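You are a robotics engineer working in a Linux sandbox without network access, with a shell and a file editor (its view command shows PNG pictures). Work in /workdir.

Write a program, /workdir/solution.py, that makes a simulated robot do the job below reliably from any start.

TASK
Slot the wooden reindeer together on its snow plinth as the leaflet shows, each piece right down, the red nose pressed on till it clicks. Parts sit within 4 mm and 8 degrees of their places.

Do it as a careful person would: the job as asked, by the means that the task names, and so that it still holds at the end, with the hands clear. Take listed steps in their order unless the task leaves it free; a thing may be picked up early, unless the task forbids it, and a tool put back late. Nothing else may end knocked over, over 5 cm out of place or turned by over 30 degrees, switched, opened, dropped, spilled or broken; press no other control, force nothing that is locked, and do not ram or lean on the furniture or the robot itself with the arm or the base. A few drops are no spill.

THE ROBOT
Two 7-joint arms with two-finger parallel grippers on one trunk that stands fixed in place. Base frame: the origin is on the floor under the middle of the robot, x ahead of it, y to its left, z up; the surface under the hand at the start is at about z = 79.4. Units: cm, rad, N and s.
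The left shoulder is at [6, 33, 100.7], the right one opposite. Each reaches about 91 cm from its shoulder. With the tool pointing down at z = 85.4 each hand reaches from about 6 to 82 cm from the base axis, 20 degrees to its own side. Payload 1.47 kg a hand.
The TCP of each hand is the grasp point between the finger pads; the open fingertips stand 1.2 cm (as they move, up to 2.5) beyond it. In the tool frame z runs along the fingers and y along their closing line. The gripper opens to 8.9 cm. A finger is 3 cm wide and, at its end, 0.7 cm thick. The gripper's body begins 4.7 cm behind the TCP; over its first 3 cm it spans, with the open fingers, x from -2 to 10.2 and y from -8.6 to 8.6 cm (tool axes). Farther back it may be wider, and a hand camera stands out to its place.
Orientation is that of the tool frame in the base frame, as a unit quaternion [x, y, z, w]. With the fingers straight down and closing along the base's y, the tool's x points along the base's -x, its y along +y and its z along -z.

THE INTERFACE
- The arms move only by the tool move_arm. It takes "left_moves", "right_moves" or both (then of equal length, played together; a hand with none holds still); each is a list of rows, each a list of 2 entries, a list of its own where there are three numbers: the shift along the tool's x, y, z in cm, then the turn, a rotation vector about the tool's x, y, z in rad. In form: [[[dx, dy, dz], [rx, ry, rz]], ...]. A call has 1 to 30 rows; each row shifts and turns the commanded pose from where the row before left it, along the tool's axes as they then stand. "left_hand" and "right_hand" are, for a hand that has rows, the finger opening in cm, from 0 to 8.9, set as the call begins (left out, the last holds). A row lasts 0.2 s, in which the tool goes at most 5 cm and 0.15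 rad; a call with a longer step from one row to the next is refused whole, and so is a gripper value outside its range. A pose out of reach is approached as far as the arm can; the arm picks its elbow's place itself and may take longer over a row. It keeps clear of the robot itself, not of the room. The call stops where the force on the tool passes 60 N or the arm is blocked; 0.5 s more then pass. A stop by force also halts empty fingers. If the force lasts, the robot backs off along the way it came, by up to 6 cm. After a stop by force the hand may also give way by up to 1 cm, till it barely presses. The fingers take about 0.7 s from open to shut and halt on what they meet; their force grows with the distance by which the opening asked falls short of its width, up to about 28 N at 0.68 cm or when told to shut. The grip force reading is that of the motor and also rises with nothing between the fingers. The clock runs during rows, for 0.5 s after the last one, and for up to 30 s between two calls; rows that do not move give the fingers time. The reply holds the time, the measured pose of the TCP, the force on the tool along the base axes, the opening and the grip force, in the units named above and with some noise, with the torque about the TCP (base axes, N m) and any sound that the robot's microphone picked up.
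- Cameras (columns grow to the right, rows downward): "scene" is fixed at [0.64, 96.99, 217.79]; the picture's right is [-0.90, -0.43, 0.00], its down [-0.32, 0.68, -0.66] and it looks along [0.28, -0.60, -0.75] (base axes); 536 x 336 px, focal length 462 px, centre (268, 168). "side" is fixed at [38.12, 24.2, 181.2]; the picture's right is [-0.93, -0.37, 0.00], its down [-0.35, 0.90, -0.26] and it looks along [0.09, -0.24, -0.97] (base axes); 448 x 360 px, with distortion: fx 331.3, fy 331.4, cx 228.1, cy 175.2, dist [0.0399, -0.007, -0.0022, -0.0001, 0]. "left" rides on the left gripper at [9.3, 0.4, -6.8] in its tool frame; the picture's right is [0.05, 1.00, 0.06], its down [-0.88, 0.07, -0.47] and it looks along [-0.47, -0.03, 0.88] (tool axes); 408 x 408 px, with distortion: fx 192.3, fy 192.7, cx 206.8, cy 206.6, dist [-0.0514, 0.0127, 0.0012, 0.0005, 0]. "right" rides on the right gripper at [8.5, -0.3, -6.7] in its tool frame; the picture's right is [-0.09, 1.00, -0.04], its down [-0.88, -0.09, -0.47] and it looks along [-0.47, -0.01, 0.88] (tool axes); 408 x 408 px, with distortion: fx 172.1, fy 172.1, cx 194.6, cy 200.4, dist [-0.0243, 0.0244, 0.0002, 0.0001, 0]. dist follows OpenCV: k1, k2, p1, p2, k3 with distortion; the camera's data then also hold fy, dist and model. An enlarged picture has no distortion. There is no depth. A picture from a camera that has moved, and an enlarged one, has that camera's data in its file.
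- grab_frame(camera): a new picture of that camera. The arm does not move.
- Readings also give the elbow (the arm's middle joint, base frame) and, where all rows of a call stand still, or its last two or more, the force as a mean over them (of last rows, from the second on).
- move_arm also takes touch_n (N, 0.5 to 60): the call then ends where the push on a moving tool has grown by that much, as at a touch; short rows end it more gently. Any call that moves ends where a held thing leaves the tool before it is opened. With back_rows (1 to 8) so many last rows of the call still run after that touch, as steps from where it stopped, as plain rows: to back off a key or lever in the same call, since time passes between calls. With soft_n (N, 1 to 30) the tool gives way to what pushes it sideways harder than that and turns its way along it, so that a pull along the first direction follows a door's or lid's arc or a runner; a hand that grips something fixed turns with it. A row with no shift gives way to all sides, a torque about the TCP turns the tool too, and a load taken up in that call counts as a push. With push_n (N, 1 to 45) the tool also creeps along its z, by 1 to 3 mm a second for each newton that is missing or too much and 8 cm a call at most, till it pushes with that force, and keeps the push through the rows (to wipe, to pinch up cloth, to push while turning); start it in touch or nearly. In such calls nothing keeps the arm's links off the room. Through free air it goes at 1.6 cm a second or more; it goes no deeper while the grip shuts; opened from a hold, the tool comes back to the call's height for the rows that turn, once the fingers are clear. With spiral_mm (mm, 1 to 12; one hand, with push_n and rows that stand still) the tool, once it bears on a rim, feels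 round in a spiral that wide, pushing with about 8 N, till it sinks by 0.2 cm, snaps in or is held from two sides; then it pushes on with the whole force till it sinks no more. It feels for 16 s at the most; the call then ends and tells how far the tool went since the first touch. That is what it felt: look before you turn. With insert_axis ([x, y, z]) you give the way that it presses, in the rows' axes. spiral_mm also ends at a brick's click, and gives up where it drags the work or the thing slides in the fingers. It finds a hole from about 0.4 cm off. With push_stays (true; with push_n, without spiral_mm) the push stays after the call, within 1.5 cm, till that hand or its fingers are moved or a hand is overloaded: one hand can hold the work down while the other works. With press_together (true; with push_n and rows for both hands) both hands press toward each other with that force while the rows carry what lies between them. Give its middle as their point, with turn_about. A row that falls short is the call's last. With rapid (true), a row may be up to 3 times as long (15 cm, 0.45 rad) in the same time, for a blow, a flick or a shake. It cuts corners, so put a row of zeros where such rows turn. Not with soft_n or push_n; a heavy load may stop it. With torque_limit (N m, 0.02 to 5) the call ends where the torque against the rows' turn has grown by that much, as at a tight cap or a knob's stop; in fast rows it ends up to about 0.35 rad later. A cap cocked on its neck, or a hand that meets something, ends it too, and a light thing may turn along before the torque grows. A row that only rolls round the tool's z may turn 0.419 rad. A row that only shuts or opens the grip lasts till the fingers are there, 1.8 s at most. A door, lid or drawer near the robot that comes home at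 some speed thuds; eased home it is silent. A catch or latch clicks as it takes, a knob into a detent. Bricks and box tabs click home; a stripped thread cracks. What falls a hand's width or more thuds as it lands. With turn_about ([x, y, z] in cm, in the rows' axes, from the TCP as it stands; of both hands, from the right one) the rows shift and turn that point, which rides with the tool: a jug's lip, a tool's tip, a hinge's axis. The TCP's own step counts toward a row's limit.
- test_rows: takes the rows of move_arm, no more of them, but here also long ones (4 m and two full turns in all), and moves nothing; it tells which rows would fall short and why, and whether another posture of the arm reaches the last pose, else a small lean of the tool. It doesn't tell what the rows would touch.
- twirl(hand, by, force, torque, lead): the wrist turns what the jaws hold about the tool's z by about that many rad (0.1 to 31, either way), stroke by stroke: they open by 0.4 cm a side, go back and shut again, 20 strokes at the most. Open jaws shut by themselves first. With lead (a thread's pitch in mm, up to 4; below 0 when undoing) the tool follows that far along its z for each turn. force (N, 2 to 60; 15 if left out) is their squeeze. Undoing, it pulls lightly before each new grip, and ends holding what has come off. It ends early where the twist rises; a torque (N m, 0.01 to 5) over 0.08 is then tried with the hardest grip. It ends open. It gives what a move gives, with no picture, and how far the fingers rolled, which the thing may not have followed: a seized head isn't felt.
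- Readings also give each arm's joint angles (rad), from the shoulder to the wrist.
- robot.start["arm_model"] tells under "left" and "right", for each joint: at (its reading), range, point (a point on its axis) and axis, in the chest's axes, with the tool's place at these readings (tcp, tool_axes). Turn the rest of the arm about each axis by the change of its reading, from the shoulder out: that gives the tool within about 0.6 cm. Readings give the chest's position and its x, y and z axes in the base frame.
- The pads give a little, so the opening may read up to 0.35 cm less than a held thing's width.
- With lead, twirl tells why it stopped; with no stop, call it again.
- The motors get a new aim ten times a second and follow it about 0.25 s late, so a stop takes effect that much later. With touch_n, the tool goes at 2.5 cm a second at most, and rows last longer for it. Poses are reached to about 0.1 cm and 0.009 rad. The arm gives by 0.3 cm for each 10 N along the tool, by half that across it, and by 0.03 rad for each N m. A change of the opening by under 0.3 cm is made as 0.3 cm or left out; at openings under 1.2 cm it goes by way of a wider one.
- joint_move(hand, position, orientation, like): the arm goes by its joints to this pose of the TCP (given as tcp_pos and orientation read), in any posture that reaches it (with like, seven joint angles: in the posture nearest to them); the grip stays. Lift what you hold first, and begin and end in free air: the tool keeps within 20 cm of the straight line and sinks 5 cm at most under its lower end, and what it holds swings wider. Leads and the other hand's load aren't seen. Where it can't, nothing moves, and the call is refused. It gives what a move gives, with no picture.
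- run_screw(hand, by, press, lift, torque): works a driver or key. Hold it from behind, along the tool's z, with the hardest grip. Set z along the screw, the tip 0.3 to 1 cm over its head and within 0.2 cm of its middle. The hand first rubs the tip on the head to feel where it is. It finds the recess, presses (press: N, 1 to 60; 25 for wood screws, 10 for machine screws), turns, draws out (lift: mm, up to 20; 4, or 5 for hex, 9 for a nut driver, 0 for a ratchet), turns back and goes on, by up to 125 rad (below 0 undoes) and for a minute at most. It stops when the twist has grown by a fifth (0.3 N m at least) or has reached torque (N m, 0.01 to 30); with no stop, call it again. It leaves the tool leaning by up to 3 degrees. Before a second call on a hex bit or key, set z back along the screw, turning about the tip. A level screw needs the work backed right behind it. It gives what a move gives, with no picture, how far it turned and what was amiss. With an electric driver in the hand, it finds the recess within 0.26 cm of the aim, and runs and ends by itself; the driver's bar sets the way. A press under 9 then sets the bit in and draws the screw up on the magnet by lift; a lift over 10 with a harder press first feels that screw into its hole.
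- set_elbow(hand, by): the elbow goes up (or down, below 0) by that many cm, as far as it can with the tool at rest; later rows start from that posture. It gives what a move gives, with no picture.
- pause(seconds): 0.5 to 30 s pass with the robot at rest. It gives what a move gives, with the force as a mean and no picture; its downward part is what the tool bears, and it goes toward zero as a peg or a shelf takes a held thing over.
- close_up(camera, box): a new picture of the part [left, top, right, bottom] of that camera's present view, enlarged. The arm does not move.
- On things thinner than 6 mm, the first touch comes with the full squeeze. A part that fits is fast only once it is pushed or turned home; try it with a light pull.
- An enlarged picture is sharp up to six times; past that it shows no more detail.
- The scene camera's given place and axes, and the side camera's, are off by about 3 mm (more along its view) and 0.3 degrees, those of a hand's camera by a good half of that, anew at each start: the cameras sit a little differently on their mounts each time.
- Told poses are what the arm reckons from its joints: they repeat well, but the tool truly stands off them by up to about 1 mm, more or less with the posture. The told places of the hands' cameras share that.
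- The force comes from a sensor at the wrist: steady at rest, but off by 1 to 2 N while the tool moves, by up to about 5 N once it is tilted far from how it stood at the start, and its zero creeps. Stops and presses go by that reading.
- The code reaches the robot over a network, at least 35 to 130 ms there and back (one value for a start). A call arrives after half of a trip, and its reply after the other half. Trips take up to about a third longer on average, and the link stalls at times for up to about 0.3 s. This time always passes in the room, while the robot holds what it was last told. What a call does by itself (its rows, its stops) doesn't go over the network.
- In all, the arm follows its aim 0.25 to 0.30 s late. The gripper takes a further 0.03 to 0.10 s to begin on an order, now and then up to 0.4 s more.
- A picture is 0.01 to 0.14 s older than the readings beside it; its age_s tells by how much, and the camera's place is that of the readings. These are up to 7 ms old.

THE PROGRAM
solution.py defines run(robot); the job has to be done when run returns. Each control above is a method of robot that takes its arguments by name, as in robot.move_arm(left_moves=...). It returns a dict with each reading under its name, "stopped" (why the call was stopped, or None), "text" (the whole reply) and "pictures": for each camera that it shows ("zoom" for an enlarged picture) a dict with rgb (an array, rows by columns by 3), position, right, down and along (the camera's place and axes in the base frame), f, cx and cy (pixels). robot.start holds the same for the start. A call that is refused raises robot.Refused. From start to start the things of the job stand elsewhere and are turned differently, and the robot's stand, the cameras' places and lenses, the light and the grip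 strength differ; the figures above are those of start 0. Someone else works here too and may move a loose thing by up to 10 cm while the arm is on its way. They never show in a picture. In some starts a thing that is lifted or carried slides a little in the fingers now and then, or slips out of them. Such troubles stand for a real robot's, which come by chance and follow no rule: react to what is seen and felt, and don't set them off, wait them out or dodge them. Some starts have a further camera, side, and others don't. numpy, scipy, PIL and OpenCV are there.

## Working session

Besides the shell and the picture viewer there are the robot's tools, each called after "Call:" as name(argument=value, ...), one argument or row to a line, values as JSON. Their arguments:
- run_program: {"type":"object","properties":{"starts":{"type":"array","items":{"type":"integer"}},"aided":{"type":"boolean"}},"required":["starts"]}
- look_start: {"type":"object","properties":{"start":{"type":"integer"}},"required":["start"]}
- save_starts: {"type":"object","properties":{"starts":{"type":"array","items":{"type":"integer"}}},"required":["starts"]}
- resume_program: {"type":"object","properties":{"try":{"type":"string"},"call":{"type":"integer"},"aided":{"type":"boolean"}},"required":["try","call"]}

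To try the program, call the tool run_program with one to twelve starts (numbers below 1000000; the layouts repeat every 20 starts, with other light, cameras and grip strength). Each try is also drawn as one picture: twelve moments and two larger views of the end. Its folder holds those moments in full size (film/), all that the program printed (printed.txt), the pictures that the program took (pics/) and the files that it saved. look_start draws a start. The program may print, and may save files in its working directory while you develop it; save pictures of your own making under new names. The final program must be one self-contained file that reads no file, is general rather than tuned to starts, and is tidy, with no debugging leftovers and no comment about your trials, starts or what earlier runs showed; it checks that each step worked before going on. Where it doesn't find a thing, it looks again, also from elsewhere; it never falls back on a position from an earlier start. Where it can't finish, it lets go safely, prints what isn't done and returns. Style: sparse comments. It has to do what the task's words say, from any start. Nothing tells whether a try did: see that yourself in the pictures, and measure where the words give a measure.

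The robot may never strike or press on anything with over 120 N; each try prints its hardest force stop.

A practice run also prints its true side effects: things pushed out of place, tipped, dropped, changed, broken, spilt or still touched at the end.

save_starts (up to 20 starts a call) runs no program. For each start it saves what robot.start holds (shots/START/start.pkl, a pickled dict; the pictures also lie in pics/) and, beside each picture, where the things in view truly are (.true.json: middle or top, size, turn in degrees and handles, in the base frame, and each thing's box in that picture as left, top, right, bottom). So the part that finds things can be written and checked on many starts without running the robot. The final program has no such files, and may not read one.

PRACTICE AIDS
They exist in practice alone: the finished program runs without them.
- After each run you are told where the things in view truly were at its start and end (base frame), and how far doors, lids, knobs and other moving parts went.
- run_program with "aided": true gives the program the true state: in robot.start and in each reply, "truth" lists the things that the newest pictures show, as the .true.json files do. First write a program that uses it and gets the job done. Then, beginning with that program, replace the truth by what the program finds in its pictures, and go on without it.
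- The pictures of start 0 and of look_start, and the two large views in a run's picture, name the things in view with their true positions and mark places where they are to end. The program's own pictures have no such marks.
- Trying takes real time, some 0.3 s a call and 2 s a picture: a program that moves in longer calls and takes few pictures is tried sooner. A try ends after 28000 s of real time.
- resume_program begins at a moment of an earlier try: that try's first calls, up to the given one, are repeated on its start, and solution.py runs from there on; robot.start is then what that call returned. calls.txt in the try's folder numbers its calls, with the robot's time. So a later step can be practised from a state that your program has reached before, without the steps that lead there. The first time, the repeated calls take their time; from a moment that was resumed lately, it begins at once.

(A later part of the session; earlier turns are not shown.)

Call:
run_program(
  starts=[200,201,202,203,204,205,206,207,208,209],
)

```text
start 200: the program ran to its end; ended at 617 s after 409 calls; force stops 0; side effects: none; picture: runs/044_start200/film.png
truly, at the start (base frame, cm): pair of legs middle [70.1, 26.9, 86.0], turned 29.0 degrees; pair of legs middle [68.8, 15.9, 86.0], turned 82.0 degrees; reindeer rib middle [58.4, 29.7, 83.1], turned -115.0 degrees; reindeer rib middle [58.9, 17.3, 83.1], turned 82.0 degrees; red saddle middle [49.9, 24.9, 83.4], turned 82.0 degrees; white tail middle [44.3, -18.8, 83.0], turned 92.0 degrees; pair of ears middle [40.6, -33.3, 82.0], turned 82.0 degrees; pair of antlers middle [51.4, -28.4, 85.0], turned 81.0 degrees; reindeer body middle [62.2, -30.3, 86.0], turned -98.0 degrees; red nose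 middle [43.0, -12.9, 81.1], turned -136.0 degrees; reindeer board middle [55.4, -3.5, 80.5], turned -98.0 degrees; snow plinth middle [60.3, -3.1, 81.1], turned -98.0 degrees
truly, at the end (base frame, cm): pair of legs middle [61.1, 2.3, 86.6], turned -8.0 degrees; pair of legs middle [59.7, -8.6, 86.6], turned -8.0 degrees; reindeer rib middle [60.8, -0.5, 91.7], turned 172.0 degrees; reindeer rib middle [60.0, -5.9, 91.7], turned 172.0 degrees; red saddle middle [60.4, -3.2, 92.0], turned 172.0 degrees; white tail middle [61.4, 4.3, 93.7], turned 172.0 degrees; pair of ears middle [59.4, -10.6, 99.3], turned -8.0 degrees; pair of antlers middle [59.1, -13.0, 102.1], turned -8.0 degrees; reindeer body middle [60.0, -6.2, 94.2], turned -98.0 degrees; red nose middle [58.5, -17.2, 99.6], turned -136.0 degrees; brass candle cup middle [61.3, -52.3, 81.8], turned -105.0 degrees
The reindeer is built.

start 201: the program ran to its end; ended at 584 s after 407 calls; force stops 0; side effects: none; picture: runs/044_start201/film.png
truly, at the start (base frame, cm): pair of legs middle [68.8, 27.4, 78.1], turned 6.0 degrees; pair of legs middle [65.3, 14.4, 78.1], turned 20.0 degrees; reindeer rib middle [57.5, 29.1, 75.3], turned 68.0 degrees; reindeer rib middle [56.3, 16.7, 75.3], turned 76.0 degrees; red saddle middle [48.8, 24.6, 75.6], turned 76.0 degrees; white tail middle [37.8, -14.8, 75.2], turned 76.0 degrees; pair of ears middle [36.3, -27.3, 74.3], turned 82.0 degrees; pair of antlers middle [46.8, -24.3, 77.1], turned 77.0 degrees; reindeer body middle [54.7, -27.5, 78.1], turned -104.0 degrees; red nose middle [41.3, -4.1, 73.5], turned -19.0 degrees; reindeer board middle [51.1, -2.1, 72.9], turned -104.0 degrees; snow plinth middle [55.6,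 -2.2, 73.5], turned -104.0 degrees; reindeer leaflet middle [82.1, -14.4, 84.7], turned -121.0 degrees
truly, at the end (base frame, cm): pair of legs middle [56.9, 2.7, 78.7], turned -14.0 degrees; pair of legs middle [54.4, -7.2, 78.7], turned -14.0 degrees; reindeer rib middle [56.2, 0.2, 83.5], turned -14.0 degrees; reindeer rib middle [55.0, -4.7, 83.5], turned 166.0 degrees; red saddle middle [55.6, -2.3, 83.8], turned -14.0 degrees; white tail middle [57.3, 4.5, 85.4], turned -14.0 degrees; pair of ears middle [53.9, -9.0, 90.7], turned 166.0 degrees; pair of antlers middle [53.4, -11.1, 93.3], turned 166.0 degrees; reindeer body middle [54.9, -5.0, 85.9], turned -104.0 degrees; red nose middle [52.4, -15.0, 91.0], turned -19.0 degrees; brass candle cup middle [55.6, -53.5, 74.2], turned -157.0 degrees; brass candle cup middle [59.3, -61.8, 74.2], turned -91.0 degrees; beeswax candle middle [66.5, -59.6, 77.1], turned -157.0 degrees; brass candle cup middle [48.9, -70.4, 74.2], turned -131.0 degrees
The reindeer is built.

start 202: the program ran to its end; ended at 596 s after 406 calls; force stops 0; side effects: none; picture: runs/044_start202/film.png
truly, at the start (base frame, cm): pair of legs middle [72.4, 18.8, 74.2], turned 69.0 degrees; pair of legs middle [68.0, 9.9, 74.2], turned 154.0 degrees; reindeer rib middle [62.4, 22.6, 71.5], turned 75.0 degrees; reindeer rib middle [59.7, 12.1, 71.5], turned 75.0 degrees; red saddle middle [54.1, 19.0, 71.8], turned 80.0 degrees; white tail middle [42.2, -17.1, 71.4], turned 75.0 degrees; pair of ears middle [36.3, -29.3, 70.5], turned 75.0 degrees; pair of antlers middle [50.4, -26.0, 73.2], turned 77.0 degrees; reindeer body middle [57.8, -29.0, 74.2], turned -105.0 degrees; red nose middle [40.9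, -7.3, 69.7], turned -27.0 degrees; snow plinth middle [58.8, -5.5, 69.7], turned -105.0 degrees; reindeer board middle [54.6, -5.3, 69.1], turned -105.0 degrees; reindeer leaflet middle [82.5, -3.1, 80.5], turned -104.0 degrees
truly, at the end (base frame, cm): pair of legs middle [60.0, -1.0, 74.7], turned -15.0 degrees; pair of legs middle [57.7, -10.1, 74.7], turned 165.0 degrees; reindeer rib middle [59.4, -3.3, 79.4], turned 166.0 degrees; reindeer rib middle [58.3, -7.8, 79.4], turned 166.0 degrees; red saddle middle [58.8, -5.5, 79.7], turned 166.0 degrees; white tail middle [60.5, 0.8, 81.2], turned -15.0 degrees; pair of ears middle [57.3, -11.8, 86.4], turned -15.0 degrees; pair of antlers middle [56.7, -13.8, 88.9], turned 165.0 degrees; reindeer body middle [58.2, -8.1, 81.7], turned -104.0 degrees; red nose middle [55.8, -17.4, 86.7], turned -26.0 degrees; brass candle cup middle [57.5, -53.4, 70.3], turned -126.0 degrees; brass candle cup middle [53.4, -62.9, 70.3], turned -75.0 degrees; brass candle cup middle [64.3, -55.7, 70.3], turned -95.0 degrees
The reindeer is built.

start 203: the program ran to its end; ended at 692 s after 466 calls; force stops 0; side effects: none; picture: runs/044_start203/film.png
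truly, at the start (base frame, cm): pair of legs middle [64.3, 23.5, 78.8], turned 93.0 degrees; pair of legs middle [64.6, 15.8, 78.8], turned 157.0 degrees; reindeer rib middle [55.6, 26.7, 76.1], turned 95.0 degrees; reindeer rib middle [54.2, 17.4, 76.1], turned 89.0 degrees; red saddle middle [47.9, 21.8, 76.4], turned 83.0 degrees; white tail middle [42.0, -17.5, 76.0], turned 83.0 degrees; pair of ears middle [41.9, -29.8, 75.1], turned 77.0 degrees; pair of antlers middle [49.9, -26.1, 77.9], turned 83.0 degrees; reindeer body middle [59.7, -27.7, 78.8], turned -97.0 degrees; red nose middle [36.8, -12.6, 73.5], turned 140.0 degrees; reindeer board middle [53.2, -3.7, 73.7], turned -97.0 degrees; snow plinth middle [57.6, -3.3, 74.3], turned -97.0 degrees
truly, at the end (base frame, cm): pair of legs middle [58.3, 1.6, 79.4], turned 173.0 degrees; pair of legs middle [57.1, -8.2, 79.4], turned 173.0 degrees; reindeer rib middle [58.0, -0.9, 84.1], turned 173.0 degrees; reindeer rib middle [57.4, -5.7, 84.1], turned 173.0 degrees; red saddle middle [57.7, -3.3, 84.4], turned 173.0 degrees; white tail middle [58.6, 3.5, 85.9], turned -7.0 degrees; pair of ears middle [56.9, -10.0, 91.1], turned -7.0 degrees; pair of antlers middle [56.6, -12.1, 93.7], turned 173.0 degrees; reindeer body middle [57.4, -6.1, 86.5], turned -97.0 degrees; red nose middle [56.2, -16.0, 91.4], turned -130.0 degrees; brass candle cup middle [61.1, -59.2, 75.1], turned -83.0 degrees
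The reindeer is built.

start 204: the program ran to its end; ended at 590 s after 400 calls; force stops 0; side effects: none; picture: runs/044_start204/film.png
truly, at the start (base frame, cm): pair of legs middle [56.8, 28.6, 83.3], turned 136.0 degrees; pair of legs middle [55.8, 18.9, 83.3], turned 129.0 degrees; reindeer rib middle [45.7, 30.4, 80.5], turned 97.0 degrees; reindeer rib middle [44.9, 20.2, 80.5], turned 68.0 degrees; red saddle middle [38.4, 26.0, 80.8], turned 85.0 degrees; white tail middle [34.2, -13.3, 80.4], turned 85.0 degrees; pair of ears middle [33.1, -26.4, 79.4], turned 85.0 degrees; pair of antlers middle [42.5, -21.6, 82.3], turned 85.0 degrees; reindeer body middle [50.1, -23.6, 83.3], turned -93.0 degrees; red nose middle [37.7, -13.4, 78.6], turned -32.0 degrees; reindeer board middle [44.8, 0.9, 78.0], turned -95.0 degrees; snow plinth middle [49.1, 1.5, 78.6], turned -95.0 degrees; reindeer leaflet middle [76.7, -7.3, 89.7], turned -105.0 degrees
truly, at the end (base frame, cm): pair of legs middle [49.6, 6.3, 83.9], turned 175.0 degrees; pair of legs middle [48.8, -3.4, 83.9], turned 175.0 degrees; reindeer rib middle [49.4, 3.9, 88.8], turned 176.0 degrees; reindeer rib middle [49.0, -1.0, 88.8], turned -4.0 degrees; red saddle middle [49.2, 1.4, 89.1], turned -4.0 degrees; white tail middle [49.7, 8.2, 90.7], turned -4.0 degrees; pair of ears middle [48.6, -5.2, 96.1], turned -4.0 degrees; pair of antlers middle [48.5, -7.4, 98.8], turned -5.0 degrees; reindeer body middle [48.9, -1.3, 91.2], turned -94.0 degrees; red nose middle [48.2, -11.2, 96.4], turned -106.0 degrees; brass candle cup middle [57.5, -47.7, 79.4], turned -61.0 degrees; brass candle cup middle [57.1, -54.6, 79.4], turned -51.0 degrees; brass candle cup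 middle [66.2, -50.6, 79.4], turned -55.0 degrees; brass candle cup middle [61.3, -59.5, 79.4], turned -77.0 degrees; beeswax candle middle [66.6, -56.9, 82.0], turned -83.0 degrees
The reindeer is built.

start 205: the program ran to its end; ended at 571 s after 396 calls; force stops 0; side effects: none; picture: runs/044_start205/film.png
truly, at the start (base frame, cm): pair of legs middle [54.5, 25.0, 88.5], turned -98.0 degrees; pair of legs middle [52.8, 12.6, 88.5], turned 132.0 degrees; reindeer rib middle [43.8, 26.8, 85.5], turned 81.0 degrees; reindeer rib middle [41.7, 15.9, 85.5], turned 81.0 degrees; red saddle middle [35.6, 22.0, 85.8], turned 81.0 degrees; white tail middle [28.7, -17.8, 85.4], turned 81.0 degrees; pair of ears middle [26.7, -31.1, 84.4], turned 81.0 degrees; pair of antlers middle [38.6, -25.3, 87.4], turned 98.0 degrees; reindeer body middle [46.5, -28.6, 88.4], turned -99.0 degrees; red nose middle [25.3, -12.8, 83.5], turned -179.0 degrees; snow plinth middle [44.9, -3.7, 83.5], turned -99.0 degrees; reindeer board middle [40.4, -4.0, 82.8], turned -99.0 degrees; reindeer leaflet middle [69.4, -4.4, 95.3], turned -90.0 degrees
truly, at the end (base frame, cm): pair of legs middle [45.7, 1.3, 89.1], turned -8.0 degrees; pair of legs middle [44.2, -8.6, 89.1], turned 171.0 degrees; reindeer rib middle [45.3, -1.2, 94.2], turned -9.0 degrees; reindeer rib middle [44.5, -6.2, 94.2], turned 171.0 degrees; red saddle middle [44.9, -3.7, 94.5], turned -8.0 degrees; white tail middle [45.9, 3.2, 96.2], turned 171.0 degrees; pair of ears middle [43.9, -10.4, 101.9], turned 172.0 degrees; pair of antlers middle [43.6, -12.6, 104.7], turned 171.0 degrees; reindeer body middle [44.5, -6.5, 96.8], turned -98.0 degrees; red nose middle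 [43.0, -16.5, 102.2], turned -178.0 degrees; brass candle cup middle [50.4, -60.4, 84.2], turned -140.0 degrees; brass candle cup middle [56.7, -59.8, 84.2], turned -128.0 degrees; snow plinth middle [44.9, -3.7, 83.5], turned -99.0 degrees; reindeer board middle [40.4, -4.0, 82.8], turned -99.0 degrees; beeswax candle middle [64.1, -58.5, 86.9], turned -99.0 degrees
The reindeer is built.

start 206: the program ran to its end; ended at 634 s after 425 calls; force stops 0; side effects: none; picture: runs/044_start206/film.png
truly, at the start (base frame, cm): pair of legs middle [71.6, 18.0, 71.6], turned -17.0 degrees; pair of legs middle [66.9, 10.4, 71.6], turned 175.0 degrees; reindeer rib middle [65.3, 23.7, 68.8], turned 55.0 degrees; reindeer rib middle [59.0, 14.8, 68.8], turned 55.0 degrees; red saddle middle [55.1, 24.2, 69.1], turned 55.0 degrees; white tail middle [30.3, -7.0, 68.7], turned 62.0 degrees; pair of ears middle [26.7, -17.1, 67.7], turned 66.0 degrees; pair of antlers middle [35.2, -17.6, 70.6], turned 55.0 degrees; reindeer body middle [44.4, -24.0, 71.5], turned -124.0 degrees; red nose middle [31.2, -1.4, 66.9], turned 3.0 degrees; reindeer leaflet middle [65.4, -20.4, 77.6], turned -124.0 degrees; snow plinth middle [52.0, -1.5, 66.9], turned -125.0 degrees; reindeer board middle [48.1, 0.1, 66.3], turned -125.0 degrees; beeswax candle middle [44.0, -50.5, 70.2], turned -172.0 degrees; brass candle cup middle [37.1, -49.7, 67.7], turned -179.0 degrees
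truly, at the end (base frame, cm): pair of legs middle [54.9, 2.2, 72.1], turned -35.0 degrees; pair of legs middle [49.4, -5.5, 72.1], turned 145.0 degrees; reindeer rib middle [53.5, 0.3, 76.9], turned 145.0 degrees; reindeer rib middle [50.7, -3.6, 76.9], turned -35.0 degrees; red saddle middle [52.1, -1.7, 77.2], turned 145.0 degrees; white tail middle [55.9, 3.7, 78.8], turned 144.0 degrees; pair of ears middle [48.4, -6.9, 84.0], turned 145.0 degrees; pair of antlers middle [47.2, -8.7, 86.7], turned -35.0 degrees; reindeer body middle [50.6, -3.9, 79.3], turned -125.0 degrees; red nose middle [45.0, -11.7, 84.3], turned 1.0 degrees; beeswax candle middle [44.0, -50.5, 70.2], turned -172.0 degrees; brass candle cup middle [37.1, -49.7, 67.7], turned -179.0 degrees; brass candle cup middle [38.2, -56.2, 67.7], turned -128.0 degrees; beeswax candle middle [44.4, -60.2, 70.2], turned -95.0 degrees; beeswax candle middle [49.6, -59.1, 70.2], turned -141.0 degrees; brass candle cup middle [22.9, -57.4, 67.7], turned -105.0 degrees
The reindeer is built.

start 207: the program ran to its end; ended at 600 s after 402 calls; force stops 0; side effects: none; picture: runs/044_start207/film.png
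truly, at the start (base frame, cm): pair of legs middle [62.1, 24.4, 74.0], turned -154.0 degrees; pair of legs middle [60.5, 14.5, 74.0], turned 1.0 degrees; reindeer rib middle [53.7, 27.4, 71.2], turned 80.0 degrees; reindeer rib middle [51.6, 16.1, 71.2], turned 80.0 degrees; red saddle middle [41.9, 24.3, 71.4], turned 65.0 degrees; white tail middle [37.2, -13.6, 71.1], turned 100.0 degrees; pair of ears middle [30.9, -29.6, 70.1], turned 92.0 degrees; pair of antlers middle [43.1, -25.0, 73.0], turned 80.0 degrees; reindeer body middle [50.5, -26.4, 74.0], turned -102.0 degrees; red nose middle [34.9, -10.7, 69.2], turned -165.0 degrees; snow plinth middle [52.1, -2.4, 69.2], turned -100.0 degrees; reindeer board middle [47.7, -2.5, 68.6], turned -100.0 degrees; reindeer leaflet middle [78.0, -3.4, 80.2], turned -101.0 degrees; brass candle cup middle [49.2, -55.0, 69.8], turned -87.0 degrees; brass candle cup middle [60.4, -57.2, 69.8], turned -127.0 degrees; beeswax candle middle [72.8, -56.0, 72.8], turned -83.0 degrees
truly, at the end (base frame, cm): pair of legs middle [53.0, 2.5, 74.6], turned 170.0 degrees; pair of legs middle [51.2, -7.3, 74.6], turned -10.0 degrees; reindeer rib middle [52.6, 0.0, 79.5], turned -10.0 degrees; reindeer rib middle [51.7, -4.9, 79.5], turned 169.0 degrees; red saddle middle [52.1, -2.4, 79.8], turned -10.0 degrees; white tail middle [53.3, 4.3, 81.4], turned 170.0 degrees; pair of ears middle [50.9, -9.1, 86.9], turned 170.0 degrees; pair of antlers middle [50.5, -11.2, 89.6], turned -10.0 degrees; reindeer body middle [51.6, -5.2, 82.0], turned -100.0 degrees; red nose middle [49.8, -15.1, 87.2], turned 166.0 degrees; brass candle cup middle [49.2, -55.0, 69.8], turned -87.0 degrees; brass candle cup middle [54.9, -61.2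, 69.8], turned -122.0 degrees; brass candle cup middle [60.4, -57.2, 69.8], turned -127.0 degrees; reindeer board middle [47.7, -2.5, 68.6], turned -100.0 degrees
The reindeer is built.

start 208: the program ran to its end; ended at 722 s after 496 calls; force stops 0; side effects: none; picture: runs/044_start208/film.png
truly, at the start (base frame, cm): pair of legs middle [67.0, 29.2, 90.4], turned -158.0 degrees; pair of legs middle [66.4, 15.2, 90.4], turned -36.0 degrees; reindeer rib middle [54.3, 27.9, 87.4], turned 95.0 degrees; reindeer rib middle [56.8, 15.2, 87.4], turned 90.0 degrees; red saddle middle [47.2, 21.4, 87.7], turned 90.0 degrees; white tail middle [45.9, -21.1, 87.3], turned 90.0 degrees; pair of ears middle [43.9, -37.0, 86.2], turned 90.0 degrees; pair of antlers middle [55.4, -29.3, 89.3], turned 90.0 degrees; reindeer body middle [66.0, -29.8, 90.4], turned -90.0 degrees; red nose middle [43.0, -7.0, 85.3], turned 129.0 degrees; reindeer board middle [56.1, -5.0, 84.7], turned -90.0 degrees; snow plinth middle [60.7, -4.0, 85.3], turned -90.0 degrees
truly, at the end (base frame, cm): pair of legs middle [60.8, 1.2, 91.0], turned 180.0 degrees; pair of legs middle [60.7, -9.3, 91.0], turned 0.0 degrees; reindeer rib middle [60.7, -1.4, 96.4], turned 180.0 degrees; reindeer rib middle [60.7, -6.7, 96.4], turned 180.0 degrees; red saddle middle [60.8, -4.0, 96.7], turned 180.0 degrees; white tail middle [60.8, 3.3, 98.4], turned 180.0 degrees; pair of ears middle [60.7, -11.2, 104.2], turned 0.0 degrees; pair of antlers middle [60.7, -13.6, 107.1], turned 180.0 degrees; reindeer body middle [60.7, -7.0, 99.0], turned -90.0 degrees; red nose middle [60.7, -17.7, 104.6], turned 128.0 degrees
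The reindeer is built.

start 209: the program ran to its end; ended at 1303 s after 637 calls; force stops 0; side effects: none; picture: runs/044_start209/film.png
truly, at the start (base frame, cm): pair of legs middle [61.2, 32.5, 85.7], turned 105.0 degrees; pair of legs middle [65.3, 23.5, 85.7], turned -15.0 degrees; reindeer rib middle [51.3, 30.8, 82.7], turned 95.0 degrees; reindeer rib middle [56.4, 19.3, 82.7], turned 104.0 degrees; red saddle middle [46.7, 22.7, 83.0], turned 103.0 degrees; white tail middle [54.6, -20.4, 82.6], turned 104.0 degrees; pair of ears middle [59.4, -33.3, 81.6], turned 110.0 degrees; pair of antlers middle [66.4, -26.3, 84.6], turned 102.0 degrees; reindeer body middle [77.3, -24.0, 85.7], turned -76.0 degrees; red nose middle [53.3, -14.5, 80.7], turned -75.0 degrees; reindeer board middle [60.9, -1.4, 80.0], turned -76.0 degrees; snow plinth middle [65.3, 0.7, 80.7], turned -76.0 degrees
truly, at the end (base frame, cm): pair of legs middle [66.3, 3.6, 86.3], turned -165.0 degrees; pair of legs middle [69.2, -7.1, 86.3], turned 15.0 degrees; reindeer rib middle [67.1, 1.0, 91.6], turned 15.0 degrees; reindeer rib middle [68.5, -4.4, 91.6], turned -165.0 degrees; red saddle middle [67.8, -1.7, 91.9], turned 15.0 degrees; white tail middle [65.8, 5.7, 93.6], turned 15.0 degrees; pair of ears middle [58.5, -30.1, 82.1], turned 112.0 degrees; pair of antlers middle [66.5, -26.3, 84.6], turned 103.0 degrees; reindeer body middle [68.6, -4.7, 94.1], turned -75.0 degrees; red nose middle [71.5, -15.6, 99.6], turned -119.0 degrees
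Not done: ears, antlers (no grasp was found for the ears).
```

```bash
cd /workdir && ls runs | tail -15 && ls runs/044_start209 && cat runs/044_start209/printed.txt && wc -l src/*.py && ls runs/044_start209/pics | wc -l
```

```text
042_start165
042_start166
042_start169
042_start172
042_start177
044_start200
044_start201
044_start202
044_start203
044_start204
044_start205
044_start206
044_start207
044_start208
044_start209
calls.txt
film
film.png
pics
printed.txt
solution.py
Not done: ears, antlers (no grasp was found for the ears).
   100 src/a_head.py
   192 src/b_arm.py
    44 src/c_pic.py
    33 src/d_shapes.py
   257 src/e_model.py
    45 src/f_plinth.py
   177 src/g_fit.py
   190 src/h_search.py
   111 src/k_grasp.py
   283 src/m_bench.py
   197 src/n_scout.py
   330 src/o_hand.py
   336 src/p_build.py
  2295 total
378
```

View /workdir/runs/044_start209/film.png

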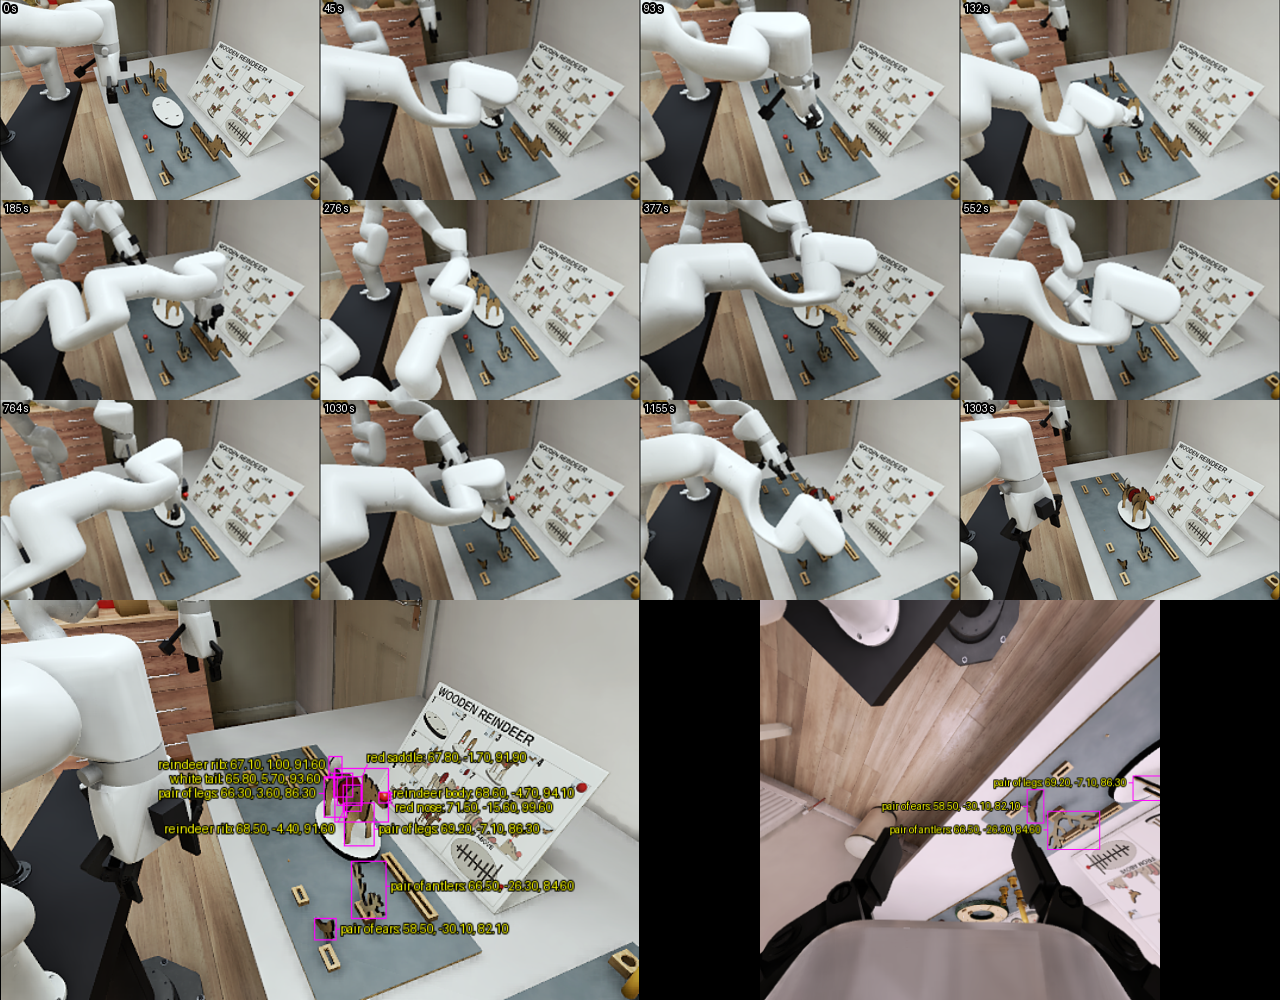

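```bash
cd /workdir && tail -130 runs/044_start209/calls.txt | cut -c1-200
```

```text
507 965.1 s test_rows
508 968.9 s move_arm
509 970.7 s move_arm
510 970.8 s close_up
511 973.8 s move_arm
512 975.2 s move_arm
513 976.6 s move_arm
514 976.7 s grab_frame
515 978.8 s move_arm
516 978.9 s test_rows
517 982.1 s move_arm
518 983.3 s joint_move
519 983.4 s close_up
520 983.4 s close_up
521 985.4 s move_arm
522 985.5 s close_up
523 985.6 s close_up
524 987.0 s move_arm
525 988.0 s move_arm
526 989.6 s move_arm
527 990.4 s move_arm
528 992.9 s move_arm
529 994.1 s move_arm
530 996.1 s move_arm
531 996.2 s close_up
532 996.3 s close_up
533 999.9 s move_arm
534 1003.5 s joint_move
535 1004.6 s move_arm
536 1004.7 s test_rows
537 1006.5 s move_arm
538 1007.5 s move_arm
539 1012.5 s joint_move
540 1014.0 s move_arm
541 1015.7 s move_arm
542 1015.7 s close_up
543 1018.6 s move_arm
544 1019.8 s move_arm
545 1021.2 s move_arm
546 1021.3 s grab_frame
547 1022.7 s move_arm
548 1022.8 s test_rows
549 1025.0 s move_arm
550 1026.1 s move_arm
551 1026.2 s test_rows
552 1030.0 s move_arm
553 1030.1 s close_up
554 1030.2 s close_up
555 1030.5 s close_up
556 1030.6 s close_up
557 1030.9 s close_up
558 1031.0 s close_up
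559 1032.8 s move_arm
560 1039.5 s joint_move
561 1040.9 s move_arm
562 1041.0 s close_up
563 1041.1 s test_rows
564 1043.3 s move_arm
565 1043.4 s close_up
566 1044.5 s move_arm
567 1051.6 s joint_move
568 1053.0 s move_arm
569 1053.1 s close_up
570 1083.2 s test_rows
571 1084.6 s move_arm
572 1084.7 s test_rows
573 1087.3 s move_arm
574 1087.4 s close_up
575 1087.5 s close_up
576 1087.8 s close_up
577 1087.9 s close_up
578 1088.2 s close_up
579 1088.3 s close_up
580 1118.4 s test_rows
581 1119.8 s move_arm
582 1120.8 s move_arm
583 1120.9 s test_rows
584 1122.4 s move_arm
585 1124.0 s move_arm
586 1124.0 s close_up
587 1124.2 s close_up
588 1124.4 s close_up
589 1124.5 s close_up
590 1124.9 s close_up
591 1125.0 s close_up
592 1155.2 s test_rows
593 1156.6 s move_arm
594 1156.8 s test_rows
595 1158.2 s move_arm
596 1158.2 s close_up
597 1158.3 s close_up
598 1158.7 s close_up
599 1158.7 s close_up
600 1159.0 s close_up
601 1159.1 s close_up
602 1189.2 s test_rows
603 1190.6 s move_arm
604 1190.8 s test_rows
605 1192.2 s move_arm
606 1192.3 s close_up
607 1192.4 s close_up
608 1192.7 s close_up
609 1192.8 s close_up
610 1193.0 s close_up
611 1193.1 s close_up
612 1223.2 s test_rows
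613 1224.6 s move_arm
614 1224.8 s test_rows
615 1226.2 s move_arm
616 1226.2 s close_up
617 1226.3 s close_up
618 1226.6 s close_up
619 1226.7 s close_up
620 1227.0 s close_up
621 1227.1 s close_up
622 1257.1 s test_rows
623 1258.6 s move_arm
624 1258.7 s test_rows
625 1260.1 s move_arm
626 1260.5 s close_up
627 1260.6 s close_up
628 1260.8 s close_up
629 1260.9 s close_up
630 1261.2 s close_up
631 1261.3 s close_up
632 1291.4 s test_rows
633 1294.0 s move_arm
634 1295.5 s move_arm
635 1301.5 s joint_move
636 1302.5 s move_arm
```

```bash
cd /workdir && cat src/o_hand.py
```

```text
# ---------------------------------------------------------------- choosing grasps

# goal: which way round the part is to sit, or None where it is only taken up.
Plan = namedtuple('Plan', 'arm grasp goal')


def cheapest(candidates):
    """Yields (cost, item) in rising order. Each item gives its cost term by term, so poor ones take little time."""
    heap = [(0.0, i, item, terms) for i, (item, terms) in enumerate(candidates)]
    while heap:
        cost, i, item, terms = heapq.heappop(heap)
        term = next(terms, None)
        if term is None:
            yield cost, item
        elif term < np.inf:
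            heapq.heappush(heap, (cost + term, i, item, terms))


def first(ranked):
    return next((item for _, item in ranked), None)


class Planner:
    """Rates the grasps of one part by room and reach, where it is and where it is to go."""

    def __init__(self, bench, part, seats):
        self.bench, self.part, self.seats = bench, part, seats
        self.others, self.own, self.known = bench.obstacles([part]), part.cloud(), {}
        self.grasps = grasps_of(part)

    def once(self, key, function, *arguments):
            self.known[key] = function(*arguments)

    def effort(self, arm, T, lift, grain):
        key = (arm, grain, *np.round(T[:3, 3] / grain), *np.round(T[:3, :3].ravel() * 12 / grain))
        return self.once(key, self.bench.effort, arm, T, lift)

    def pick_cost(self, T, grasp):
        if self.bench.above_floor(T, grasp.width) < -0.05 or hand_clearance(T, grasp.wide, self.own) < 0.12:
            return np.inf
        free = room(T, grasp.wide, way_in(T), self.others)
        return 1.5 * max(0, 0.6 - free) if free > 0.15 else np.inf

    def put_cost(self, T, grasp):
        free = min(room(T, grasp.loose, way, self.others) for way in (UP, -T[:3, 2]))
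        return 1.5 * max(0, 0.45 - free) if free > 0.12 and self.bench.above_floor(T, grasp.width) > 0.1 else np.inf

    def terms(self, arm, grasp, goal, picks):
        yield grasp.cost + arm.failures
        stations = []
        if picks:
            T = self.part.T @ grasp.hand
            stations.append((T, 2.5, self.pick_cost))
            yield 0.03 * max(0, 10 - arm.out * T[1, 3])
        if goal is not None:
            T = self.seats(grasp)[goal] @ grasp.hand
            stations.append((T, 8.0, self.put_cost))
            yield 0.5 * (1 + T[2, 2]) + 0.15 * apart(stations[0][0], T)[1] if T[2, 2] < 0.1 else np.inf
        rough = sum(self.effort(arm, T, lift, 4.0) for T, lift, _ in stations)
        yield rough
        for T, _, cost in stations:
            yield self.once(T.tobytes(), cost, T, grasp)
        yield sum(self.effort(arm, T, lift, 0.01) for T, lift, _ in stations) - rough

    def plans(self, grasps, arms, picks=True, puts=True):
        goals = range(1 + (self.part.kind != 'body')) if puts else [None]
        return cheapest((Plan(*choice), self.terms(*choice, picks)) for choice in product(arms, grasps, goals))

    def direct(self):
        return first(self.plans([grasp for grasp in self.grasps if grasp.by != 'edges'], self.bench.arms))

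    def meeting(self, giver, taker):
        """A pose of the part in which both hands hold it with ease, leaning toward each other."""
        bench, skyline = self.bench, self.once('skyline', self.bench.skyline)
        a, b = giver.grasp.hand, taker.grasp.hand
        wedge = pose((a[:3, 3] + b[:3, 3]) / 2, pointing(a[:3, 2] + b[:3, 2], a[:3, 2]))
        turns = sorted(product((0.0, 0.3, -0.3), (-0.3, 0.1, -0.7), (0.0, 0.5, -0.5)), key=np.linalg.norm)
        for turn in turns[:14]:
            R = rot(turn) @ pointing(-UP, heading(-giver.arm.out * np.pi / 2))
            T = pose(bench.board.at(CLEARING), R) @ inverse(wedge)
            hands = [(giver.arm, T @ a), (taker.arm, T @ b)]
            cloud = apply(T @ inverse(self.part.T), self.own)
            lift = max((skyline[bench.cells(cloud)] + 2 - cloud[:, 2]).max(),
                       *(bench.cruise(arm, H, H, skyline) - H[2, 3] for arm, H in hands))
            hands.append((taker.arm, T @ b @ pose(-UP * STAND_OFF)))
            if all(bench.effort(arm, shifted(H, UP * lift), 3.0) < 0.7 for arm, H in hands):
                return shifted(T, UP * lift)
        return None

    def passing(self):
        """Plans for a hand that takes the part up and for the one that takes it over, and where the two meet."""
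        best, tried = (np.inf, None), 0
        if not self.grasps:
            return None
        pads = np.array([apply(g.hand, [(x, y * g.loose, fingertip(g.width)) for x in (-PAD, 0, PAD)
                                        for y in (-0.5, 0.5)]) for g in self.grasps])
        aheads = np.array([g.hand[:3, 2] for g in self.grasps])
        for cost, taker in self.plans(face_grasps(self.part), self.bench.arms, picks=False):
            if cost + self.grasps[0].cost > best[0] - 0.6 or tried > 40:
                break
            T = taker.grasp.hand
            x, _, z = np.moveaxis(apply(inverse(T), pads), 2, 0)
            clear = ((np.abs(x) > PAD + 0.4) | (z > 2.9)).all(1) & (np.abs(aheads @ T[:3, 2] + 0.3) < 0.6)
            givers = self.plans(compress(self.grasps, clear), [taker.arm.other], puts=False)
            for more, giver in islice(givers, 30):
                if cost + more > best[0] - 0.1:
                    break
                points = apply(giver.grasp.hand, hand_points(giver.grasp.loose, 5))
                if room(T, TAKE_OVER, -T[:3, 2], points) > 0.3:
                    meeting, tried = self.meeting(giver, taker), tried + 1
                    if meeting is not None:
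                        best = (cost + more, (giver, taker, meeting))
                    break
        note('passing', best[0], tried)  #D
        return best[1]


# ---------------------------------------------------------------- handling parts

class Handler(Scout):
    def hold(self, arm, part, grasp):
        self.held[arm] = (part, grasp._replace(hand=inverse(part.T) @ arm.T))

    def close_on(self, arm, grasp, hand, way):
        """Grips, if the fingers got to where they were sent. On a miss they open and draw back."""
        if (arm.T[:3, 3] - hand[:3, 3]) @ way < 0.35:
            arm.grip(0.0)
        note('grip', arm.width, grasp.width, arm.force, arm.T[:3, 3] - hand[:3, 3])  #D
        if abs(arm.width - grasp.width) < (0.3 if grasp.by == 'faces' else 0.55):
            return True
        arm.grip(grasp.wide)
        arm.move(shifted(arm.T, way * 7), step=1.5)
        return False

    def pick(self, part, plan):
        """Takes the part, if it is still where it was seen."""
        arm, grasp = plan.arm, plan.grasp
        hand = part.T @ grasp.hand
        way = way_in(hand)
        note('pick', part.kind, arm.side, grasp.by, grasp.cost, 'tip', apply(grasp.hand, [0, 0, 2.5]), grasp.hand[:3, 1], grasp.hand[:3, 2], 'z', hand[:3, 2])  #D
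        over = np.clip(part.outline()[:, 2].max() - hand_lowest(hand, grasp.wide), 0, 5) + 2.5
        self.reach(arm, arm.chain.eased(shifted(hand, way * over), 0.15), grasp.wide)
        if not self.confirm(part, [arm.look(part.outline(), 1.0)]):
            raise self.lost(part, 'has been moved')
        self.settle(part)
        hand = arm.chain.eased(part.T @ grasp.hand, CANT)
        if grasp.by == 'edges':
            # feel for what the part lies on; the fingertips reach farther as they close
            sink = (fingertip(grasp.width) - fingertip(grasp.wide)) * -hand[2, 2]
            arm.move(shifted(hand, way * 1.2), step=1.0)
            arm.move(shifted(hand, -way * (sink + 0.45)), step=0.2, touch_n=3)
            arm.move(shifted(arm.T, way * (sink + 0.06)))
        else:
            arm.move(shifted(hand, way * (over - 1.5)), hand, step=0.5, touch_n=4)
        if not self.close_on(arm, grasp, hand, way):
            arm.failures += 1
            raise self.lost(part, 'was missed by the fingers')
        if grasp.by != 'edges':
            part.T = arm.T @ inverse(grasp.hand)
        self.hold(arm, part, grasp)
        self.go(arm, shifted(arm.T, UP * 2.5), step=0.7)

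    def release(self, arm, back=5.0):
        """Opens a little and draws the fingers back."""
        arm.grip(self.held.pop(arm)[1].loose)
        self.go(arm, shifted(arm.T, -back * arm.T[:3, 2]), step=1.2, rest=2)

    def fit_piece(self, part, pictures, frame, scope, knobs=()):
        """Fits a part, starting afresh within `scope` of its pose while the pictures disagree. True if they agree."""
        before, best, spread = part.T, (0.0, part.T), np.minimum(scope, 1.6) / 4
        for count, moved in enumerate(frame @ nudges(150, scope)):
            part.T = moved @ inverse(frame) @ before
            traces = fit(pictures, [part], self.things(), [pose_knob([part], spread, moved), *knobs],
                         (0.6, 0.4, 0.25, 0.12, 0.07))
            merit = agreement(traces, least=35)
            if merit > best[0] + 0.06:
                best = (merit, part.T)
                info = (count, [(t.count, round(float(agreement([t])), 2)) for t in traces])  #D
            if best[0] > 0.8 - 0.0005 * count:
                break
        part.T = best[1] if best[0] > 0.55 else before
        note('  piece', part.kind, shot('piece', pictures, [part]), best[0], six(before, part.T), *(info if best[0] else ()), off(part))  #D
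        return best[0] > 0.55

    def fit_load(self, arm, pictures, knobs=()):
        """Measures how a part sits in the fingers, in which it may have slid or swung."""
        self.follow()
        part, grasp = self.held[arm]
        scope = {'ball': [1.2, 0.8, 1.2, 0, 0, 0], 'faces': [2.6, 0.24, 2.6, 0, 0.7, 0],
                 'edges': [1.2, 0.5, 1.2, 0.3, 0.6, 0.3]}[grasp.by]
        seen = self.fit_piece(part, pictures, arm.T @ pose(UP * 1.8), scope, knobs)
        self.hold(arm, part, grasp)
        return seen

    def pass_over(self, part, giver, taker, meeting):
        """One hand takes the part up as it lies, and the other takes it from that hand by its faces."""
        self.pick(part, giver)
        self.reach(giver.arm, meeting @ self.held[giver.arm][1].hand)
        giver.arm.busy = True
        arm, grasp = taker.arm, taker.grasp
        note('take', arm.side, 'tip', apply(grasp.hand, [0, 0, 2.5]), grasp.hand[:3, 2], apply(inverse(self.board.T), part.middle), giver.arm.T[:3, 2])  #D
        ahead = apply(inverse(part.T @ grasp.hand), part.outline())
        over = fingertip(0) + 2.0 - ahead[np.abs(ahead[:, 0]) < 4, 2].min()
        self.reach(arm, part.T @ grasp.hand @ pose(-UP * STAND_OFF), TAKE_OVER)
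        for back in (over + 3, over):
            self.go(arm, part.T @ grasp.hand @ pose(-UP * back), step=2.0, rest=2)
            pictures = [hand.look(part.outline(), 1.0) for hand in (arm, giver.arm)]
            if not self.fit_load(giver.arm, pictures, [place_knob(pictures[1], 0.15)]):
                raise Trouble('the %s was not seen in the fingers' % part.kind)
        hand = part.T @ grasp.hand
        self.go(arm, hand @ pose(-UP * (over - 1)), hand, step=0.5, touch_n=4)
        if not self.close_on(arm, grasp._replace(wide=TAKE_OVER), hand, -hand[:3, 2]):
            raise Trouble('the %s could not be taken over' % part.kind)
        self.held[arm] = (part, grasp)
        giver.arm.busy, arm.busy = False, True
        self.release(giver.arm, 10.0)

    def resting_place(self, arm):
        """A pose of the hand that rests its load on a free spot, as nearly upright (or flat) as the hand allows."""
        part, grasp = self.held[arm]
        up = -grasp.hand[1, :3] * np.sign(grasp.hand[1, 2]) if grasp.by == 'edges' else grasp.hand[2, :3]
        own, others = apply(inverse(arm.T), part.cloud()), self.obstacles([part])
        standing = others[others[:, 2] > self.level + 0.1][::2]

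        def terms(T, cost):
            yield cost
            cloud = apply(T, own)
            free = np.ptp(self.floor(cloud)) == 0 and cdist(cloud[::4], standing).min() > 1.5
            yield 0.0 if free and self.above_floor(T, grasp.width) > -0.05 else np.inf
            yield 0.0 if room(T, grasp.loose, UP, standing) > 0.5 else np.inf
            yield self.effort(arm, T, 4.0)

        candidates, tilt = [], np.arccos(np.clip(-up[2], -1, 1))
        for lean in np.r_[tilt, np.arange(0, tilt, 0.15)]:
            axis = rot(lean * unit(np.cross(-UP, up))) @ -UP
            for yaw, aside in product(np.arange(12) * np.pi / 6, (0, -6, 6, 12)):
                R = rot(UP * yaw) @ pointing(axis, np.cross(axis, [0.1, 1, 0.1])).T
                cloud = own @ R.T
                T = pose(self.board.at(CLEARING + [aside, 0, 0]) - [*cloud[:, :2].mean(0), cloud[:, 2].min()], R)
                candidates.append((T, terms(T, 2 * (tilt - lean) + 0.02 * abs(aside) + 0.1 * apart(arm.T, T)[1])))
        return first(cheapest(candidates))

    def put_down(self, arm):
        part, low = self.held[arm][0], apply(arm.T, self.bulk(arm))[:, 2].min()
        places = [self.resting_place(arm), shifted(arm.T, self.board.at(CLEARING) - [*part.middle[:2], low])]
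        note('put down', part.kind, None if places[0] is None else ((places[0] @ inverse(self.held[arm][1].hand))[:3, 2], places[0][:3, 2]))  #D
        T = next((T for T in places if T is not None and self.travel(arm, shifted(T, 2 * UP))), None)
        if T is None:
            T = shifted(arm.T, UP * (self.level - part.outline()[:, 2].min()))
        self.go(arm, shifted(T, -UP), step=0.2, touch_n=2.5)
        self.release(arm)
        self.lose(part)

    def inspect_nose(self, nose, place):
        """Finds the nose near a place. Returns the way that its hole opens, or None where that is out of sight."""
        around = place + 2.5 * spiral(12)
        u, v, high = apply(inverse(self.board.T), place) / self.board.scale
        pictures = [self.look_from(self.nearer(place), around, [u + aside, v - back, high + more])
                    for aside, back, more in ((0, -2, 26), (11, 10, 21), (-11, 10, 21))]
        self.last_seen['nose'] = Thing('nose', nose.plate, self.stretch, pose(place - UP * NOSE_FLAT))
        if not self.locate(nose, [Evidence(picture, self.board) for picture in pictures], None, LYING):
            raise Lost('the nose is not where it was')
        return spot_hole(nose, pictures)

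    def roll(self, nose, hole):
        """Rolls the nose onto its hole under shut fingertips. Returns where to, or None for want of room."""
        radius, others = NOSE_RADIUS * self.stretch.mean(), self.obstacles([nose])
        others = others[others[:, 2] > self.level + 0.1]

        def stroke(way, angle, facing):
            # the hand rocks through what the fingertips are too narrow to roll
            rock = max(0.0, angle - 1.8)
            for share in np.linspace(0, 1, 5):
                R = rot(np.cross(UP, way) * rock * (share - 0.5)) @ pointing(-UP, way)
                contact = [radius * (angle - rock) * (0.5 - share), 0, fingertip(0) + radius]
                yield pose(nose.middle + way * radius * angle * share - R @ contact, R @ rot(UP * facing))

        def terms(arm, poses, end, cost):
            yield cost + 0.1 * apart(arm.T, poses[0])[1] + 0.3 * (arm is not self.nearer(end))
            track = np.linspace(nose.middle, end, 6)
            level = (self.floor(np.vstack([p + 2.5 * spiral(20) for p in track])) == self.level).all()
            yield 0.0 if level and cdist(track, others).min() > 1.8 else np.inf
            yield 0.0 if min(room(T, 0.0, UP, others) for T in poses) > 0.4 else np.inf
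            yield sum(self.effort(arm, T, 4.0, 0.0) for T in poses[::4])

        candidates = []
        for way in (heading(np.arctan2(hole[1], hole[0]) + turn) for turn in np.arange(12) * np.pi / 6):
            angle, miss = np.arctan2(hole @ way, -hole[2]) % (2 * np.pi) - 0.2, abs(hole @ np.cross(UP, way))
            for arm, facing in product(self.arms, (0.0, np.pi)) if miss < 0.15 and angle < 3.1 else ():
                option = (arm, list(stroke(way, angle, facing)), nose.middle + way * radius * angle)
                candidates.append((option, terms(*option, 3 * miss)))
        arm, poses, end = first(cheapest(candidates)) or (None,) * 3
        note('roll', arm and arm.side, end)  #D
        if arm:
            self.reach(arm, shifted(poses[0], 1.5 * UP), 0.0)
            arm.move(shifted(poses[0], -0.4 * UP), step=0.15, touch_n=2.5)
            sunk = arm.T[:3, 3] - poses[0][:3, 3]
            arm.move(*(shifted(T, sunk) for T in poses), step=0.3, turn=0.05, push_n=5)
            note('rolled', sunk, arm.T[:3, 3] - poses[-1][:3, 3], arm.force, off(nose))  #D
            arm.move(shifted(arm.T, 0.5 * UP), shifted(arm.T, 2 * UP), step=0.3)
        return end

    def stand_nose(self, nose, in_doubt):
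        """Gets the nose to stand on its hole. If in doubt, it is first rolled about to make the hole show."""
        place, (u, v, _) = nose.middle, self.board.T[:3, :3].T
        guesses = [0.8 * way + 0.6 * UP for way in (-u, -u, v) if in_doubt]
        for _ in range(10):
            hole = self.inspect_nose(nose, place)
            if hole is None and not guesses:
                return
            place = self.roll(nose, guesses[0] if hole is None else hole)
            if place is None:
                self.clear(nose)
                place = self.last_seen['nose'].middle
            else:
                guesses = guesses[1:] if hole is None else []
        raise Trouble('the nose would not stand on its hole')

    def clear(self, part):
        """Moves a part, as it lies, to a free spot."""
        planner = Planner(self, part, None)
        plan = first(planner.plans(planner.grasps, self.arms, puts=False))
        if plan is None:
            raise Trouble('no grasp was found for the %s' % part.kind)
        self.pick(part, plan)
        self.put_down(plan.arm)
```

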